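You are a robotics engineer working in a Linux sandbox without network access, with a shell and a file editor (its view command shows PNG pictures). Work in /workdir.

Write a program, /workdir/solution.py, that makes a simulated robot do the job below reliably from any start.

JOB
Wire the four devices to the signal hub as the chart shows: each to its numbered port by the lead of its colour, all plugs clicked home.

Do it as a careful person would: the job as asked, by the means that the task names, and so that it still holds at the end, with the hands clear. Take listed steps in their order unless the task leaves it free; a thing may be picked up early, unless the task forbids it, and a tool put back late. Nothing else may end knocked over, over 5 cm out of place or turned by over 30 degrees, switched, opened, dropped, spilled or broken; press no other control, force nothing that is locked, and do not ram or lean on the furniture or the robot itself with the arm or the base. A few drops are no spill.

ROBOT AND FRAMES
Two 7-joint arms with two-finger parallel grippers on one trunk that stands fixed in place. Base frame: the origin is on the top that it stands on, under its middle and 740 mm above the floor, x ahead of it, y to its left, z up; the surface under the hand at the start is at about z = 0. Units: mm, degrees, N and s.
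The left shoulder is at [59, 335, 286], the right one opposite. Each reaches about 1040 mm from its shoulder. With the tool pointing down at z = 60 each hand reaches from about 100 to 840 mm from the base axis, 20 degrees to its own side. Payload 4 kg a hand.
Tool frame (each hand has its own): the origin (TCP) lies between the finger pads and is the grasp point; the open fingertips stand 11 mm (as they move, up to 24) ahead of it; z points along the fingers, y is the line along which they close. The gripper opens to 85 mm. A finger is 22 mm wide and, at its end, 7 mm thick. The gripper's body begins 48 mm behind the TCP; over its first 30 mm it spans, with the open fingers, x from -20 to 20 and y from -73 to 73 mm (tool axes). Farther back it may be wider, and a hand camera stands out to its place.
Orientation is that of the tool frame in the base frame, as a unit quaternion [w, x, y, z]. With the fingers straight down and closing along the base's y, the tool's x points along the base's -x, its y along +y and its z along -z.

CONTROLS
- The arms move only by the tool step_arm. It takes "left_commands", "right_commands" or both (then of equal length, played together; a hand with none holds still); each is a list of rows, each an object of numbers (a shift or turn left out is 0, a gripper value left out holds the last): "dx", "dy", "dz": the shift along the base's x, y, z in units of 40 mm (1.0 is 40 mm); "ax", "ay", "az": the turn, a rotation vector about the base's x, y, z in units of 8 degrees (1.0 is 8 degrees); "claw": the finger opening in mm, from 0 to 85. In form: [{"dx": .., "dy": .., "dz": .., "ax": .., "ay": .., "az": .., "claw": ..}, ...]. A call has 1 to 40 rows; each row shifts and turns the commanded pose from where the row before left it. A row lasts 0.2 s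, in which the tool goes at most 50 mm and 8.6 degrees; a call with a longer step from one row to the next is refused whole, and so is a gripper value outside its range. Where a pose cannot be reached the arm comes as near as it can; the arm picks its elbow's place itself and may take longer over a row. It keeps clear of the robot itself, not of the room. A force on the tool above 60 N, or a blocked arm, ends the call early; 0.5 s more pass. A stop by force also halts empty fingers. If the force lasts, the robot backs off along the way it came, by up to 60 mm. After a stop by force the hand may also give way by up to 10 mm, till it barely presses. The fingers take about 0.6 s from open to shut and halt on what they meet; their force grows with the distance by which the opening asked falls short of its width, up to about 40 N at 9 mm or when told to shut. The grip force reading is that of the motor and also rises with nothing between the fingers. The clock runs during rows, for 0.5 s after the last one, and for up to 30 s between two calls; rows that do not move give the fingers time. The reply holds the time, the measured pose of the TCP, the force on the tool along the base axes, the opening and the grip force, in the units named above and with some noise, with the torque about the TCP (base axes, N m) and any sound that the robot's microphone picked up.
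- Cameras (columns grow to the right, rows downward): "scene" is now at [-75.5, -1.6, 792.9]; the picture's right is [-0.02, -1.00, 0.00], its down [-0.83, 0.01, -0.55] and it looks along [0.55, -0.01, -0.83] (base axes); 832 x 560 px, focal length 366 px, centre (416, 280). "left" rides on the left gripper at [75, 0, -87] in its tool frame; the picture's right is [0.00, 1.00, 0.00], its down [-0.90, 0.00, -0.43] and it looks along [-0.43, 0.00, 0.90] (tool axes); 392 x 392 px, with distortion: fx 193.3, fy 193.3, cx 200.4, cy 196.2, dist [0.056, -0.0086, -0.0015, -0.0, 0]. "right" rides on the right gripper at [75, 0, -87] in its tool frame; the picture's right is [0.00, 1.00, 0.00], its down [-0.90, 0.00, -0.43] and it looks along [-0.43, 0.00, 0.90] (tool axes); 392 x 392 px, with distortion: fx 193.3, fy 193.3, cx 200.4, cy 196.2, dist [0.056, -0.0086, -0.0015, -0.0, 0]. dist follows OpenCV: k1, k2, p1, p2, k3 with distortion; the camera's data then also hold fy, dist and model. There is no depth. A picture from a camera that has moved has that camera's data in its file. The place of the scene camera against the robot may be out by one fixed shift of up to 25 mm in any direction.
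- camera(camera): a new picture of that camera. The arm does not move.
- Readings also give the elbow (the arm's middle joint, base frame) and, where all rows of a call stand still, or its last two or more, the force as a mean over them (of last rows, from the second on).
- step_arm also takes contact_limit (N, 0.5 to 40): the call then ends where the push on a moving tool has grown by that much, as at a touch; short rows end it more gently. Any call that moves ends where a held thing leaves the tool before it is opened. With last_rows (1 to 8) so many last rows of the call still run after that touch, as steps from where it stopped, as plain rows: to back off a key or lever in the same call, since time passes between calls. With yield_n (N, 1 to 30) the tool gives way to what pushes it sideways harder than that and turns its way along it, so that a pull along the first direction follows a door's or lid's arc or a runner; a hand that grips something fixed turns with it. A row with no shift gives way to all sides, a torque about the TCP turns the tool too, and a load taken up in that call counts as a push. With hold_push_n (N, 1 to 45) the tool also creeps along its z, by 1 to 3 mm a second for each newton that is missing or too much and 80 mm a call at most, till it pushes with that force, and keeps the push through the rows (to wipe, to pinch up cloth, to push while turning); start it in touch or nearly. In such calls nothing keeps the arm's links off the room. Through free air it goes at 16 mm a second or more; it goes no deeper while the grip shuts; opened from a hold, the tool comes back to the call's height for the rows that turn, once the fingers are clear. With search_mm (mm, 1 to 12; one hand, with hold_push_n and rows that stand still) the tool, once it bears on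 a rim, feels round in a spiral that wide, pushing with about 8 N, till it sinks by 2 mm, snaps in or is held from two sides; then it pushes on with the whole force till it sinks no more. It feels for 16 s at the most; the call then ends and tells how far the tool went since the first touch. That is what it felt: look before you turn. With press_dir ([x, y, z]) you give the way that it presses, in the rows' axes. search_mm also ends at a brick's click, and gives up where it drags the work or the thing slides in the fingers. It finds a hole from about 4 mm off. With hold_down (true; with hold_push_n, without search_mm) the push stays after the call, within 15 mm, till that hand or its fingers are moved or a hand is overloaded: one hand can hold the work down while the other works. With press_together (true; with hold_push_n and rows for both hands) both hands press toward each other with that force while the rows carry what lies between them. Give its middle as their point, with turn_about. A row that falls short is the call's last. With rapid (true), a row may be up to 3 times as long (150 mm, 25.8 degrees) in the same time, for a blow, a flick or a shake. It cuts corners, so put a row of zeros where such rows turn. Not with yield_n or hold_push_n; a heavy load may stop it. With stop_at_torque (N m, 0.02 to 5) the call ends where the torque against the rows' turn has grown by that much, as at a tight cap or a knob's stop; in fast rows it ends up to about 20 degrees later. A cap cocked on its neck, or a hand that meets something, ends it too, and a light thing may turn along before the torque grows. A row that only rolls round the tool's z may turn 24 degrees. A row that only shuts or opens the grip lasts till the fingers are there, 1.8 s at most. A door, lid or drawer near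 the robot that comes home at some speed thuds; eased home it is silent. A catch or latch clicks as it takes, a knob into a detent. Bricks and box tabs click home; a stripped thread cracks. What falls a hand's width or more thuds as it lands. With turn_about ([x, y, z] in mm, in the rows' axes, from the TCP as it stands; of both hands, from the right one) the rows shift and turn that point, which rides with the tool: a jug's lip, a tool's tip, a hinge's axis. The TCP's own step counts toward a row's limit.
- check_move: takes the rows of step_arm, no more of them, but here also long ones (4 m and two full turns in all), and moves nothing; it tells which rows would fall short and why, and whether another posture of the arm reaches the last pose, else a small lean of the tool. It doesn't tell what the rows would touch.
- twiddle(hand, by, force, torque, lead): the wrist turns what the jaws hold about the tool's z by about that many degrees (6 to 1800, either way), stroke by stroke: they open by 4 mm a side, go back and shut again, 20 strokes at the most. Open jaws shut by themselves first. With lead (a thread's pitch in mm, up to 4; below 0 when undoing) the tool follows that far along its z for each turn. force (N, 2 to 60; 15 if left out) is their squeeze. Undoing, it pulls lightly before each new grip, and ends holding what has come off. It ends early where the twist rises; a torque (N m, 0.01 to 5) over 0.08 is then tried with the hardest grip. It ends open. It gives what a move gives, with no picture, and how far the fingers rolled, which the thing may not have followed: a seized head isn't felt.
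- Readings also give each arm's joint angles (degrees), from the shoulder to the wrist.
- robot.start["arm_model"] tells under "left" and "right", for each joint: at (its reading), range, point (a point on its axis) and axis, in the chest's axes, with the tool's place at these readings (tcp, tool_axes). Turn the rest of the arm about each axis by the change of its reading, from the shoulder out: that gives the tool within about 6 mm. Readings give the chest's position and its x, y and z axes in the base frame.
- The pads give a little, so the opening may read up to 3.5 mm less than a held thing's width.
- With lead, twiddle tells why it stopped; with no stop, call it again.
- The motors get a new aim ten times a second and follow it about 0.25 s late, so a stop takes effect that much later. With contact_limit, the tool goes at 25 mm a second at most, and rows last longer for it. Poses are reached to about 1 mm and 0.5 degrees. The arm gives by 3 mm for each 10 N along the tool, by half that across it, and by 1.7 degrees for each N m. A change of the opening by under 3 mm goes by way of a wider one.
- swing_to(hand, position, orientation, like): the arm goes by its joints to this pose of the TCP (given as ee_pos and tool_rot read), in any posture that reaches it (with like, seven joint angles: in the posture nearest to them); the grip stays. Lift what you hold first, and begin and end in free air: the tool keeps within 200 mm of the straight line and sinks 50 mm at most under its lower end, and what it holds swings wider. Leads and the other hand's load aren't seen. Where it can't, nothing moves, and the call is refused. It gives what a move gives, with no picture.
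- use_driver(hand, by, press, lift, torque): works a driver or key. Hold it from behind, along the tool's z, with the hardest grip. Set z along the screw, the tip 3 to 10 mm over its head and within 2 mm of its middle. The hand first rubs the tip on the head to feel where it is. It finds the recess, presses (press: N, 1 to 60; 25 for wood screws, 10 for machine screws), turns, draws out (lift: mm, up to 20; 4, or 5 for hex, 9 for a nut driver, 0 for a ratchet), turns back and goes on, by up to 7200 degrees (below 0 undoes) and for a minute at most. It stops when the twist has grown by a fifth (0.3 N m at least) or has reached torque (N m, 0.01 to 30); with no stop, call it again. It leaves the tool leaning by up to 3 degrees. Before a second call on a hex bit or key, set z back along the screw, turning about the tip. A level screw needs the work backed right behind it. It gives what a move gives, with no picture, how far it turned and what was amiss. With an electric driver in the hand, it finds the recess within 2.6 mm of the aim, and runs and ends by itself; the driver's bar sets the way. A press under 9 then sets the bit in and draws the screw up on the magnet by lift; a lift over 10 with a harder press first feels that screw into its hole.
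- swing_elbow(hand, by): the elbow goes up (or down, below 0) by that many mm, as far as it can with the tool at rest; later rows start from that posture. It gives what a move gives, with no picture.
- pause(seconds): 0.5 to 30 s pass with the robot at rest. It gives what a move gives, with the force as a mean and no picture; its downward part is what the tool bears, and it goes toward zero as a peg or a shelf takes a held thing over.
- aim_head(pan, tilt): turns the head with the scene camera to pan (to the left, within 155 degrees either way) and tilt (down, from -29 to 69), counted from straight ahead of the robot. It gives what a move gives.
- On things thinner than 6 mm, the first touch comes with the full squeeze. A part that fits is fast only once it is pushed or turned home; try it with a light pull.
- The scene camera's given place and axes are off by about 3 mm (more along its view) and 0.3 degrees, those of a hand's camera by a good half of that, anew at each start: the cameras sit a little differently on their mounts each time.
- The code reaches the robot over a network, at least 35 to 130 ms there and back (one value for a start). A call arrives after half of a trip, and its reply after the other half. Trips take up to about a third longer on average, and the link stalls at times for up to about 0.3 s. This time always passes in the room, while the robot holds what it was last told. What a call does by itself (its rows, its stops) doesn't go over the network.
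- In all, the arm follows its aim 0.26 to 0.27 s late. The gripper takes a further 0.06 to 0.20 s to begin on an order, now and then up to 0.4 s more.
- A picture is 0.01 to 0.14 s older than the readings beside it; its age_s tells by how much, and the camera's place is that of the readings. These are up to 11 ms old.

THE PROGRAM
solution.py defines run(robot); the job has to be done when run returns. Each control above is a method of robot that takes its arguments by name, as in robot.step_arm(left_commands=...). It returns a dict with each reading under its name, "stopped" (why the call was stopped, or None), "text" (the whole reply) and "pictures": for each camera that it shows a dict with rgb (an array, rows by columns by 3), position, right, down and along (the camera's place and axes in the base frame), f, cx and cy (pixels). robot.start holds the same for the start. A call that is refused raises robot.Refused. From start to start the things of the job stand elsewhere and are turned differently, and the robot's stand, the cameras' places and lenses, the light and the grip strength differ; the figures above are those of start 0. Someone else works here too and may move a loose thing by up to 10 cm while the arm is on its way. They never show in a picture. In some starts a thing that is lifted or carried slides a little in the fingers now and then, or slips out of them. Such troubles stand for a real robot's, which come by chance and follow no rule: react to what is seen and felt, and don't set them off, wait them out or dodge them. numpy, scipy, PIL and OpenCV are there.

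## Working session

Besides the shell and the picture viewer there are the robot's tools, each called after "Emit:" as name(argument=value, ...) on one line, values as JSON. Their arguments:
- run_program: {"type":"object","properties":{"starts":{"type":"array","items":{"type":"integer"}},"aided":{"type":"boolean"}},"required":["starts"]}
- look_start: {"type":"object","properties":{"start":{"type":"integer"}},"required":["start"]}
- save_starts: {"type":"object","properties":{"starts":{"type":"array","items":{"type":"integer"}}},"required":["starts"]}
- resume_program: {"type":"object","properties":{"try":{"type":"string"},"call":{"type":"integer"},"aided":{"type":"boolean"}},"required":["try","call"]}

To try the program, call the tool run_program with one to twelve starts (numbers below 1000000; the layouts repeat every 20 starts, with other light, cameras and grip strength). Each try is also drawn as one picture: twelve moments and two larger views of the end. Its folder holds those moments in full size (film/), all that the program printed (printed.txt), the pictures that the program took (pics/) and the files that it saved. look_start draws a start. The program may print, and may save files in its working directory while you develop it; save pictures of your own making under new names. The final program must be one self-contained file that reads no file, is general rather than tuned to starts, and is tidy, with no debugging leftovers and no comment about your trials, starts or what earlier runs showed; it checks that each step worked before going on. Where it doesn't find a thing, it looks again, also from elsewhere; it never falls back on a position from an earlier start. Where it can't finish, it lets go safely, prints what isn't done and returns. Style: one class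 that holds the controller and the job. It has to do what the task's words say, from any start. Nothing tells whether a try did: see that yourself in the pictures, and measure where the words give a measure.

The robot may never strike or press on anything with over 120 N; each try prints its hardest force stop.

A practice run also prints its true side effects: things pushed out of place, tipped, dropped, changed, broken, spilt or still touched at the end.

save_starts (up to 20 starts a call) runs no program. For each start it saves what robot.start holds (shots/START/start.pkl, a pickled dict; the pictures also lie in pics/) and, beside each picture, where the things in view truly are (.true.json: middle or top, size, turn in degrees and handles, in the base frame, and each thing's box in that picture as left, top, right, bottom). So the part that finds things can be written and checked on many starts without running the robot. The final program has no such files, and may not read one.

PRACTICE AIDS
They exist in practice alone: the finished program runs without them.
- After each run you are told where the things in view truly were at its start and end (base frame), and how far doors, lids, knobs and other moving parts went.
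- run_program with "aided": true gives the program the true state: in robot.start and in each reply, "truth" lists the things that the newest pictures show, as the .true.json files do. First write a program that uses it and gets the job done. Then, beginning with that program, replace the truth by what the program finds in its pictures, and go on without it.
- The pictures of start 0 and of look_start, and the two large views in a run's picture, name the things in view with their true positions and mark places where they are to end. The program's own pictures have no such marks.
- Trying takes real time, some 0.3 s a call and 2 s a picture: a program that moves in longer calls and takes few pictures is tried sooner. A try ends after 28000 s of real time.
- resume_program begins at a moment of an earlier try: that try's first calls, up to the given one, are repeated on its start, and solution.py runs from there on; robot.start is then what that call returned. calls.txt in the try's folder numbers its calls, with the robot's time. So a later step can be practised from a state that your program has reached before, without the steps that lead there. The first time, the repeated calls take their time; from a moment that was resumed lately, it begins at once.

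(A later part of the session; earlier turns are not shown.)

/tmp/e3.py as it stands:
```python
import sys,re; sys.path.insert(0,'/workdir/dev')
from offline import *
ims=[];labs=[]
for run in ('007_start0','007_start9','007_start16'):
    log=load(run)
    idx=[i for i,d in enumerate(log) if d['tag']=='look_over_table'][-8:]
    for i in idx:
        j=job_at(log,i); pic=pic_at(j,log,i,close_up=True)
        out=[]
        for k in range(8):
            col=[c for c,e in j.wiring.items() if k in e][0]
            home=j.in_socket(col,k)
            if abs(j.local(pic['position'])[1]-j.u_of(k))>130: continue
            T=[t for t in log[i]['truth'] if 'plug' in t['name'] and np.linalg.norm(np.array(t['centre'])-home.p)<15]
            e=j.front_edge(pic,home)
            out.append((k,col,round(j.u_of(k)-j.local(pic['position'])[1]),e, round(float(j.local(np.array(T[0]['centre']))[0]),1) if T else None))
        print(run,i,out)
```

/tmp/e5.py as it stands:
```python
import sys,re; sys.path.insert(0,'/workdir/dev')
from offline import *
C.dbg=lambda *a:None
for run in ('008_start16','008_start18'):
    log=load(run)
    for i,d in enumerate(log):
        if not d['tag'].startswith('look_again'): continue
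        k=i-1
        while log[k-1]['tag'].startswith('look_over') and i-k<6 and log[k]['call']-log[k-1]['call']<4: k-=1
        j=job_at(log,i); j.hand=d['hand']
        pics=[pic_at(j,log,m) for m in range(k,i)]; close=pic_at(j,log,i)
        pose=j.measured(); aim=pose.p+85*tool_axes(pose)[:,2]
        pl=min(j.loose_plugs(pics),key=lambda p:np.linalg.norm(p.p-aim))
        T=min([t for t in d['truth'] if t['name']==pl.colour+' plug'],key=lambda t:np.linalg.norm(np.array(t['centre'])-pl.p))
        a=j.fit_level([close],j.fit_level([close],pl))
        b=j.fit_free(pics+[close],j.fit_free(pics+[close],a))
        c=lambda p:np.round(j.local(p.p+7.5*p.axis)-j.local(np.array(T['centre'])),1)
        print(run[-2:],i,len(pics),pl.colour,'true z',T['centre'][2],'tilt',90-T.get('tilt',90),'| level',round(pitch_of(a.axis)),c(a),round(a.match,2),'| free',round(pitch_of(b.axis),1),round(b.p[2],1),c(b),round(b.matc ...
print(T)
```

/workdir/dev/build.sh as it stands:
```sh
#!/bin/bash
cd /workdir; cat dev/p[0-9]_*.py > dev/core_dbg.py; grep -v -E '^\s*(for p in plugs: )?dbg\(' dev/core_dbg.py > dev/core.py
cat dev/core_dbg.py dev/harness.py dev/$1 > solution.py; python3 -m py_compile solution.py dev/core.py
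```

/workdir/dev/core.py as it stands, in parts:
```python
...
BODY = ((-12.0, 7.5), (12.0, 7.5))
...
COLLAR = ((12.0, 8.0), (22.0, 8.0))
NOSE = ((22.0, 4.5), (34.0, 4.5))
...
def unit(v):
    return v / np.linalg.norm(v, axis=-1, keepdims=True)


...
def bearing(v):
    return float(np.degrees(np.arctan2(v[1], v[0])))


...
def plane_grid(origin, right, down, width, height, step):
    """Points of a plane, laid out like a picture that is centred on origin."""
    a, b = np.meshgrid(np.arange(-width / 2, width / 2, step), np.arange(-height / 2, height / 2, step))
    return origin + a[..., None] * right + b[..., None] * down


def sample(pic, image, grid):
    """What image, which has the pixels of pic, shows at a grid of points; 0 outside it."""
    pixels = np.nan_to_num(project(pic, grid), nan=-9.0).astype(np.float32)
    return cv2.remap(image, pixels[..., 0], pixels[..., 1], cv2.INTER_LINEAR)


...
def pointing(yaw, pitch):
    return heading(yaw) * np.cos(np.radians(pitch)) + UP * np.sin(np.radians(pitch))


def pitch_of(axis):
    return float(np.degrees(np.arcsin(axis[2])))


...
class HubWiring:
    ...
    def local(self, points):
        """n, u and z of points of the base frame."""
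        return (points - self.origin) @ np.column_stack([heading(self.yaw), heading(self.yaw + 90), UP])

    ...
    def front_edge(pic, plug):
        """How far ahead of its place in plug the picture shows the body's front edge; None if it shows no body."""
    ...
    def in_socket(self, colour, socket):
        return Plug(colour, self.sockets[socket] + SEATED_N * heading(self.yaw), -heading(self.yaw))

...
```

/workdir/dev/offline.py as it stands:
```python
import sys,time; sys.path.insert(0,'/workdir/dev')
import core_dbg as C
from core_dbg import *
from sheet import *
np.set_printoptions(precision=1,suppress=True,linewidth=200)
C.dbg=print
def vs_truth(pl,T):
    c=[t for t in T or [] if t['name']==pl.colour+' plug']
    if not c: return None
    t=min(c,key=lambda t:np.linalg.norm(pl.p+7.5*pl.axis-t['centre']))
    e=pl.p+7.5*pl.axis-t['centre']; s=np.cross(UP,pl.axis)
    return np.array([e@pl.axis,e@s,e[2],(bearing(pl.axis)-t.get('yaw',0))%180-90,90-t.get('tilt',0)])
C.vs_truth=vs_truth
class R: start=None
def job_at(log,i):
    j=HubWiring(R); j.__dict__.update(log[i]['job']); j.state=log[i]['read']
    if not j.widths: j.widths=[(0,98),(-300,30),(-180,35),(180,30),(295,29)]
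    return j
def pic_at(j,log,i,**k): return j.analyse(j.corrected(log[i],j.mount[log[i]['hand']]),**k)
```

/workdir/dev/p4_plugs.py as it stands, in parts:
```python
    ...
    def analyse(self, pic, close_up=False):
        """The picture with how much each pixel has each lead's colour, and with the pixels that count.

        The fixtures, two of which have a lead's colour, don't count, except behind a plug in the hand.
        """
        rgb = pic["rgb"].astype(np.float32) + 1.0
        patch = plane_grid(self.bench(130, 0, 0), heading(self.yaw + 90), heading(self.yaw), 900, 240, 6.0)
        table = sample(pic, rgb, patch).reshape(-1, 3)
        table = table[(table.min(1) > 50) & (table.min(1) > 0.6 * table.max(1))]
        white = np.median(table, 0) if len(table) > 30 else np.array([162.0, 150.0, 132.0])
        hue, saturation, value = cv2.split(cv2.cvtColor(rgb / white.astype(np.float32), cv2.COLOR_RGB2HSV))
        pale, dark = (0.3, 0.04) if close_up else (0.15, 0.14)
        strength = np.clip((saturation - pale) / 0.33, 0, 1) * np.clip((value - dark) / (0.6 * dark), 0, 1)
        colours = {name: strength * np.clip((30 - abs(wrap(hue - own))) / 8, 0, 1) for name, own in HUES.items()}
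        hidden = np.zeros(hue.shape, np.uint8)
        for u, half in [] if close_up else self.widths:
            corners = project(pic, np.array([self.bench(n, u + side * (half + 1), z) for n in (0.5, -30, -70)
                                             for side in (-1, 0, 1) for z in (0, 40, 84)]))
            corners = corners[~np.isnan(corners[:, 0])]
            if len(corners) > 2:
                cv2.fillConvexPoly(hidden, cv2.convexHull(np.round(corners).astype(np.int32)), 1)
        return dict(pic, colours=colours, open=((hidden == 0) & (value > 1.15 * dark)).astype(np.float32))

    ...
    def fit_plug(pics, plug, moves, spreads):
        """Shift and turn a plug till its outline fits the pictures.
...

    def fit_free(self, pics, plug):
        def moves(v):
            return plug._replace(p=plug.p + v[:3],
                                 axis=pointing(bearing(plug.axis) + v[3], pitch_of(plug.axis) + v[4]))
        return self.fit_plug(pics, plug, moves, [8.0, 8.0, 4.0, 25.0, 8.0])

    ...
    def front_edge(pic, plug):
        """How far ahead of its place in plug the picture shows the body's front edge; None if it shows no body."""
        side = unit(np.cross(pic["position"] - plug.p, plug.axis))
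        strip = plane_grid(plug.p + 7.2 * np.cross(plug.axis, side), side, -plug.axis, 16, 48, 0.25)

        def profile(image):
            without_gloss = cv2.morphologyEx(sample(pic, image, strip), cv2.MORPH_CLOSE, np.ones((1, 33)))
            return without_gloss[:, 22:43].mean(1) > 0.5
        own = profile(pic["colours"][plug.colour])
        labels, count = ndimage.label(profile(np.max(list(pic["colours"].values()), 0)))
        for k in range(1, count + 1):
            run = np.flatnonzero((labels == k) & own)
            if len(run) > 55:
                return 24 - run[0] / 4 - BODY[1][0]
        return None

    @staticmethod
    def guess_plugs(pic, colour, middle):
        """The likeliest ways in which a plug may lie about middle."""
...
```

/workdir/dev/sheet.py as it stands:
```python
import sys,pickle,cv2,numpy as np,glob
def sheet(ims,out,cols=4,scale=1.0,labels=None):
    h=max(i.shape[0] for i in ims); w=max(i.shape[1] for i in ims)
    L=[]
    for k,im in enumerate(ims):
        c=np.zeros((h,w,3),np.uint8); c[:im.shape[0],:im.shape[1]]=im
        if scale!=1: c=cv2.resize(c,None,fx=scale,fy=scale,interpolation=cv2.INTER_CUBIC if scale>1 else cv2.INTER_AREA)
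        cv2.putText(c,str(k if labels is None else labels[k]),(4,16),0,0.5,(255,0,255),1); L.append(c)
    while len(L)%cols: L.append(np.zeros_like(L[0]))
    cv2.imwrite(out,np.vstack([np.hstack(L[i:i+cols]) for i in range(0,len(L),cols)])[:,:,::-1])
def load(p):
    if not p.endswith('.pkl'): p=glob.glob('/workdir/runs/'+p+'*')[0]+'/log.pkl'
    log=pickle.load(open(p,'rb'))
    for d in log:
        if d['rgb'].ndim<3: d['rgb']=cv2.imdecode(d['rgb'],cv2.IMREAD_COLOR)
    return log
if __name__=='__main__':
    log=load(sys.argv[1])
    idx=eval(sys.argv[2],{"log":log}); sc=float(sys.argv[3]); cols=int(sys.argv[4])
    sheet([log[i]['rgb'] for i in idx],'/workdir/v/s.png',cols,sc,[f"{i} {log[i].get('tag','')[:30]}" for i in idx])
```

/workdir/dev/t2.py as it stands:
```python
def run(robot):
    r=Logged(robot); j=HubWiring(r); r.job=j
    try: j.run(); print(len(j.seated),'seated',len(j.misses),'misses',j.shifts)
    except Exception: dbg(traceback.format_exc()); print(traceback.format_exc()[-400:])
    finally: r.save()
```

```bash
cd /workdir && cat > /tmp/e7.py <<'E'
import sys,re; sys.path.insert(0,'/workdir/dev')
from offline import *
ims=[];labs=[]
for run in ('008_start16','008_start18'):
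    log=load(run)
    idx=[i for i,d in enumerate(log) if d['tag'].startswith('check')]
    for g in (0,len(idx)-3):
        j=job_at(log,idx[g]); pics=[pic_at(j,log,i,close_up=True) for i in idx[g:g+3]]
        for k in range(8):
            col=[c for c,e in j.wiring.items() if k in e][0]
            pl=j.in_socket(col,k); pic=min(pics,key=lambda pic: np.linalg.norm(pic["position"] - pl.p))
            T=[t for t in pic['truth'] if 'plug' in t['name'] and np.linalg.norm(np.array(t['centre'])-pl.p)<15]
            e=j.front_edge(pic,pl)
            side = unit(np.cross(pic["position"] - pl.p, pl.axis))
            strip = plane_grid(pl.p + 7.2 * np.cross(pl.axis, side), side, -pl.axis, 24, 64, 0.25)
            a=sample(pic,pic['rgb'],strip); b=sample(pic,pic['colours'][col],strip)
            im=np.hstack([a,np.dstack([b*255]*3).astype(np.uint8)])
            im[int((32-12)*4),::4]=(255,0,255); im[int((32+12)*4),::4]=(255,0,255)
            ims.append(im); labs.append(f"{k} {e} n={round(float(j.local(np.array(T[0]['centre']))[0]),1) if T else None}")
sheet(ims,'/workdir/v/s.png',8,1.0,labs)
E
python3 /tmp/e7.py
```

```text
(no output)
```

View /workdir/v/s.png

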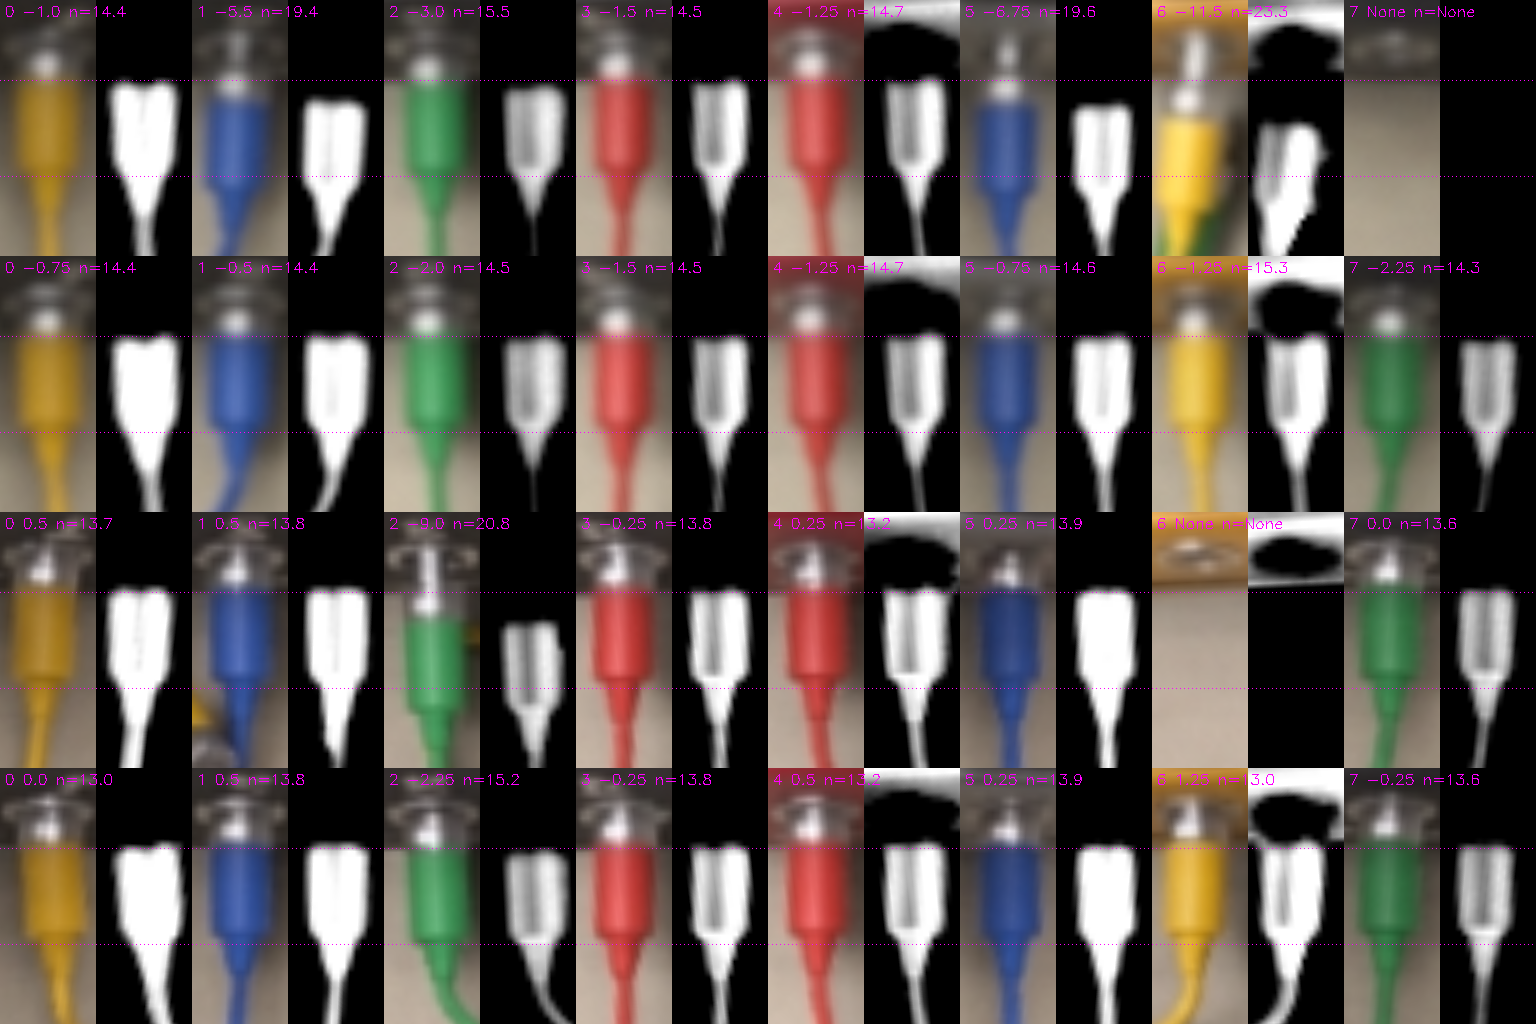

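```bash
cd /workdir && python3 - <<'E'
p='dev/p4_plugs.py'; s=open(p).read()
s=s.replace('''            if len(run) > 55:
                return 24 - run[0] / 4 - BODY[1][0]
''','''            if len(run) > 55:
                chroma = np.ptp(sample(pic, pic["balanced"], strip)[:, 22:43].mean(1), axis=1)
                rise = ndimage.gaussian_filter1d(chroma, 3, order=1)
                first = max(run[0] - 14, 0)
                return 24 - (first + rise[first:run[0] + 7].argmax()) / 4 - BODY[1][0]
''')
s=s.replace('''        hue, saturation, value = cv2.split(cv2.cvtColor(rgb / white.astype(np.float32), cv2.COLOR_RGB2HSV))
''','''        balanced = rgb / white.astype(np.float32)
        hue, saturation, value = cv2.split(cv2.cvtColor(balanced, cv2.COLOR_RGB2HSV))
''').replace('''dict(pic, colours=colours, open=((hidden == 0) & (value > 1.15 * dark)).astype(np.float32))''','''dict(pic, balanced=balanced, colours=colours,
                    open=((hidden == 0) & (value > 1.15 * dark)).astype(np.float32))''')
s=s.replace('''    def fit_free(self''','''    def fit_resting(self, pics, plug):
        """Fit a plug whose nose is on the table, while the cable may hold its tail up."""
        def moves(v):
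            dip = np.radians(v[3] - pitch_of(plug.axis))
            z = max(place * np.sin(dip) + radius * np.cos(dip) for place, radius in (COLLAR[1], NOSE[1]))
            return plug._replace(p=np.append(plug.p[:2] + v[:2], z),
                                 axis=pointing(bearing(plug.axis) + v[2], -np.degrees(dip)))
        return self.fit_plug(pics, plug, moves, [8.0, 8.0, 25.0, 15.0])

    def fit_free(self''')
open(p,'w').write(s)
E
dev/build.sh t2.py; python3 /tmp/e2.py | awk '{printf "%s:%s ", $3,$4}'; echo; sed -i 's/^sheet(.*/print(labs)/' /tmp/e7.py; python3 /tmp/e7.py; python3 /tmp/e3.py | grep -o "([0-9], '[a-z]*', [-0-9]*, np[^)]*), [0-9.]*)" | sed 's/np.float64//' | tr '\n' ' '
sed -i 's/b=j.fit_free(pics+\[close\],j.fit_free(pics+\[close\],a))/b=j.fit_resting(pics+[close],j.fit_resting(pics+[close],a)); a=j.fit_resting(pics,j.fit_resting(pics,pl))/; s/^print(T)//' /tmp/e5.py; echo; python3 /tmp/e5.py
```

```text
green:-0.25 red:0.0 blue:1.25 yellow:1.75 yellow:0.0 green:0.25 blue:0.0 red:0.25 red:-2.75 blue:0.0 yellow:0.75 blue:-0.25 red:-0.75 green:0.5 yellow:0.5 green:-0.5 red:0.5 blue:1.25 green:-0.75 
['0 -0.25 n=14.4', '1 -5.5 n=19.4', '2 -1.25 n=15.5', '3 0.25 n=14.5', '4 0.25 n=14.7', '5 -6.5 n=19.6', '6 -10.25 n=23.3', '7 None n=None', '0 0.0 n=14.4', '1 -1.0 n=14.4', '2 -0.25 n=14.5', '3 0.25 n=14.5', '4 0.5 n=14.7', '5 -0.75 n=14.6', '6 0.25 n=15.3', '7 -1.0 n=14.3', '0 1.25 n=13.7', '1 0.25 n=13.8', '2 -7.5 n=20.8', '3 0.75 n=13.8', '4 0.75 n=13.2', '5 -0.25 n=13.9', '6 None n=None', '7 0.75 n=13.6', '0 0.75 n=13.0', '1 0.25 n=13.8', '2 -1.25 n=15.2', '3 0.75 n=13.8', '4 1.25 n=13.2', '5 -0.5 n=13.9', '6 1.75 n=13.0', '7 1.0 n=13.6']
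(7, 'yellow', -51, (-2.75), 18.2) (4, 'blue', 48, (0.0), 14.0) (0, 'yellow', 59, (1.0), 14.7) (7, 'yellow', -53, (-2.75), 18.2) (4, 'blue', 51, (0.75), 14.0) (2, 'green', -110, (-2.75), 17.6) (4, 'blue', 48, (0.5), 14.0) (0, 'yellow', 62, (0.75), 14.7) (7, 'yellow', -50, (-3.25), 18.2) (0, 'yellow', 63, (0.75), 14.7) (7, 'yellow', -50, (-2.75), 18.2) (4, 'blue', 48, (0.25), 14.0) (3, 'red', -63, (-3.0), 18.0) (5, 'blue', 49, (1.75), 14.0) (6, 'yellow', -27, (0.5), 14.1) (6, 'yellow', -51, (0.0), 14.1) (3, 'red', -63, (-3.25), 18.0) (5, 'blue', 50, (0.0), 14.0) (6, 'yellow', -50, (0.0), 14.1) (3, 'red', -64, (-3.75), 18.0) (5, 'blue', 48, (0.5), 14.0) (0, 'yellow', 62, (-0.25), 14.1) (6, 'yellow', -51, (0.25), 14.1) (3, 'red', -66, (-3.5), 18.0) (5, 'blue', 46, (0.25), 14.0) (5, 'blue', 51, (-3.0), 18.1) (5, 'blue', 48, (-2.5), 18.1) (5, 'blue', 52, (-3.0), 18.1) (5, 'blue', 48, (-3.0), 18.1) 
16 13 2 red true z 8.0 tilt 0 | level 4 [-0.5 -0.9 -1. ] 0.87 | free 2.3 7.1 [-0.2 -1.3 -0.6] 0.89
16 17 2 red true z 8.0 tilt 0 | level 0 [-0.9 -0.9 -0. ] 0.91 | free 0.3 7.9 [-0.7 -1.  -0.1] 0.91
16 20 2 red true z 8.0 tilt 0 | level 4 [-1.2 -0.6 -1. ] 0.91 | free 2.0 7.2 [-0.9 -0.7 -0.5] 0.92
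16 23 2 red true z 8.0 tilt 0 | level 7 [-2.4 -0.7 -1.7] 0.92 | free 2.8 6.9 [-2.  -0.9 -0.7] 0.92
16 29 2 yellow true z 8.0 tilt 0 | level 1 [-0.3 -0.7 -0.2] 0.89 | free -0.5 8.2 [-0.2  0.   0.1] 0.89
16 33 2 yellow true z 8.0 tilt 0 | level 1 [-0.4 -1.3 -0.2] 0.9 | free 0.6 7.8 [-0.5 -0.5 -0.1] 0.89
16 36 2 blue true z 8.0 tilt 0 | level 2 [-0.4 -0.9 -0.4] 0.9 | free 2.2 7.1 [-0.5 -1.  -0.6] 0.9
16 40 2 blue true z 8.0 tilt 0 | level 0 [-1.3 -0.9 -0.1] 0.83 | free 0.5 7.8 [-2.  -0.8 -0.1] 0.86
16 44 2 blue true z 10.0 tilt 7 | level 11 [-4.7  1.2 -4.8] 0.92 | free 3.7 6.6 [-4.3  1.3 -3. ] 0.91
16 48 2 green true z 8.0 tilt 0 | level 2 [-0.8  0.1 -0.4] 0.87 | free 1.1 7.6 [-0.5  1.1 -0.3] 0.88
16 52 2 yellow true z 13.0 tilt 22 | level -15 [ 0.1 -0.1 -1.5] 0.75 | free -14.7 13.3 [-0.5 -1.3 -1.6] 0.75
16 56 2 yellow true z 12.0 tilt 18 | level -18 [ 0.3 -0.4  0.6] 0.89 | free -18.2 14.9 [-0.2 -0.7  0.5] 0.87
16 60 2 green true z 10.0 tilt 7 | level -10 [ 0.1 -0.4  0.3] 0.87 | free -8.6 11.2 [-0.2 -0.3  0.1] 0.73
16 72 2 yellow true z 41.0 tilt -9 | level 31 [-12.7  -6.  -41.6] 0.31 | free -8.6 11.2 [ 16.1   5.3 -30.9] 0.36
16 75 2 yellow true z 41.0 tilt -9 | level 0 [ -5.7  -5.3 -33. ] 0.54 | free -14.0 13.1 [ 14.6   3.8 -29.7] 0.38
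16 79 2 green true z 8.0 tilt 0 | level 7 [-0.7 -1.5 -1.7] 0.92 | free 2.4 7.1 [-0.2 -1.1 -0.6] 0.9
16 83 2 yellow true z 18.0 tilt 33 | level -30 [-1.9  0.4 -1. ] 0.76 | free -31.3 21.5 [-2.1  0.5 -0.4] 0.81
16 86 2 yellow true z 17.0 tilt 32 | level -31 [ 1.1 -1.   0.6] 0.74 | free -31.5 21.6 [1.4 0.1 0.7] 0.67
16 93 2 yellow true z 8.0 tilt 0 | level 5 [ 2.1 -2.2 -1.2] 0.73 | free -8.1 11.0 [ 9.7 -2.9  2. ] 0.51
16 96 2 yellow true z 8.0 tilt 0 | level 0 [ 0.7 -0.5 -0. ] 0.91 | free 0.0 8.0 [ 0.6 -0.5 -0. ] 0.9
16 100 2 yellow true z 12.0 tilt 18 | level 2 [-2.4  0.1 -4.6] 0.92 | free -14.1 13.1 [-0.9 -0.2 -0.7] 0.87
16 107 2 yellow true z 11.0 tilt 11 | level -10 [ 0.2 -1.  -0.6] 0.9 | free -9.7 11.6 [-0.5 -1.  -0.7] 0.9
18 13 2 green true z 8.0 tilt 0 | level -1 [-0.1  0.8  0.1] 0.85 | free -0.6 8.2 [ 0.6 -0.4  0.2] 0.86
18 17 2 yellow true z 8.0 tilt 0 | level -3 [ 0.8 -0.8  0.6] 0.89 | free 0.1 8.0 [ 0.9 -1.1 -0. ] 0.89
18 21 2 green true z 8.0 tilt 0 | level 3 [ 0.2  1.  -0.6] 0.88 | free 0.9 7.6 [ 0.7  0.5 -0.2] 0.87
18 24 2 yellow true z 8.0 tilt 0 | level 0 [ 0.5  0.4 -0. ] 0.85 | free 0.5 7.8 [ 1.  -0.4 -0.1] 0.87
18 28 2 blue true z 8.0 tilt 0 | level 1 [ 0.1 -0.3 -0.3] 0.89 | free 2.8 6.9 [-0.2 -0.1 -0.7] 0.89
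18 31 2 blue true z 8.0 tilt 0 | level 2 [ 0.2  0.2 -0.4] 0.9 | free 1.8 7.3 [ 0.2  0.4 -0.5] 0.91
18 35 2 red true z 8.0 tilt 0 | level -10 [1.2 0.7 2.3] 0.87 | free 0.4 7.9 [-0.3  0.1 -0.1] 0.88
18 39 2 red true z 8.0 tilt 0 | level 1 [ 0.1  0.1 -0.3] 0.9 | free 1.2 7.6 [ 0.2  0.1 -0.3] 0.91
18 43 2 blue true z 8.0 tilt 0 | level 0 [-0.9  1.   0. ] 0.87 | free 2.6 7.0 [-0.4  0.7 -0.7] 0.88
18 49 4 green true z 11.0 tilt 14 | level -2 [-0.9 -0.8 -2.5] 0.75 | free -6.9 10.6 [-0.5  0.6 -1.3] 0.82
18 65 2 yellow true z 11.0 tilt 13 | level -14 [0.8 2.5 0.4] 0.82 | free -9.7 11.6 [-0.1  1.3 -0.7] 0.76
18 68 2 yellow true z 10.0 tilt 10 | level -11 [0.9 1.8 0.6] 0.8 | free -6.6 10.5 [-0.4  0.4 -0.4] 0.77
18 71 2 yellow true z 10.0 tilt 10 | level -9 [0.7 1.5 0.2] 0.8 | free -6.7 10.5 [ 0.   0.2 -0.4] 0.76
18 83 2 yellow true z 10.0 tilt 10 | level -10 [1.4 2.  0.4] 0.69 | free -4.3 9.6 [ 0.2 -0.2 -0.9] 0.68
```

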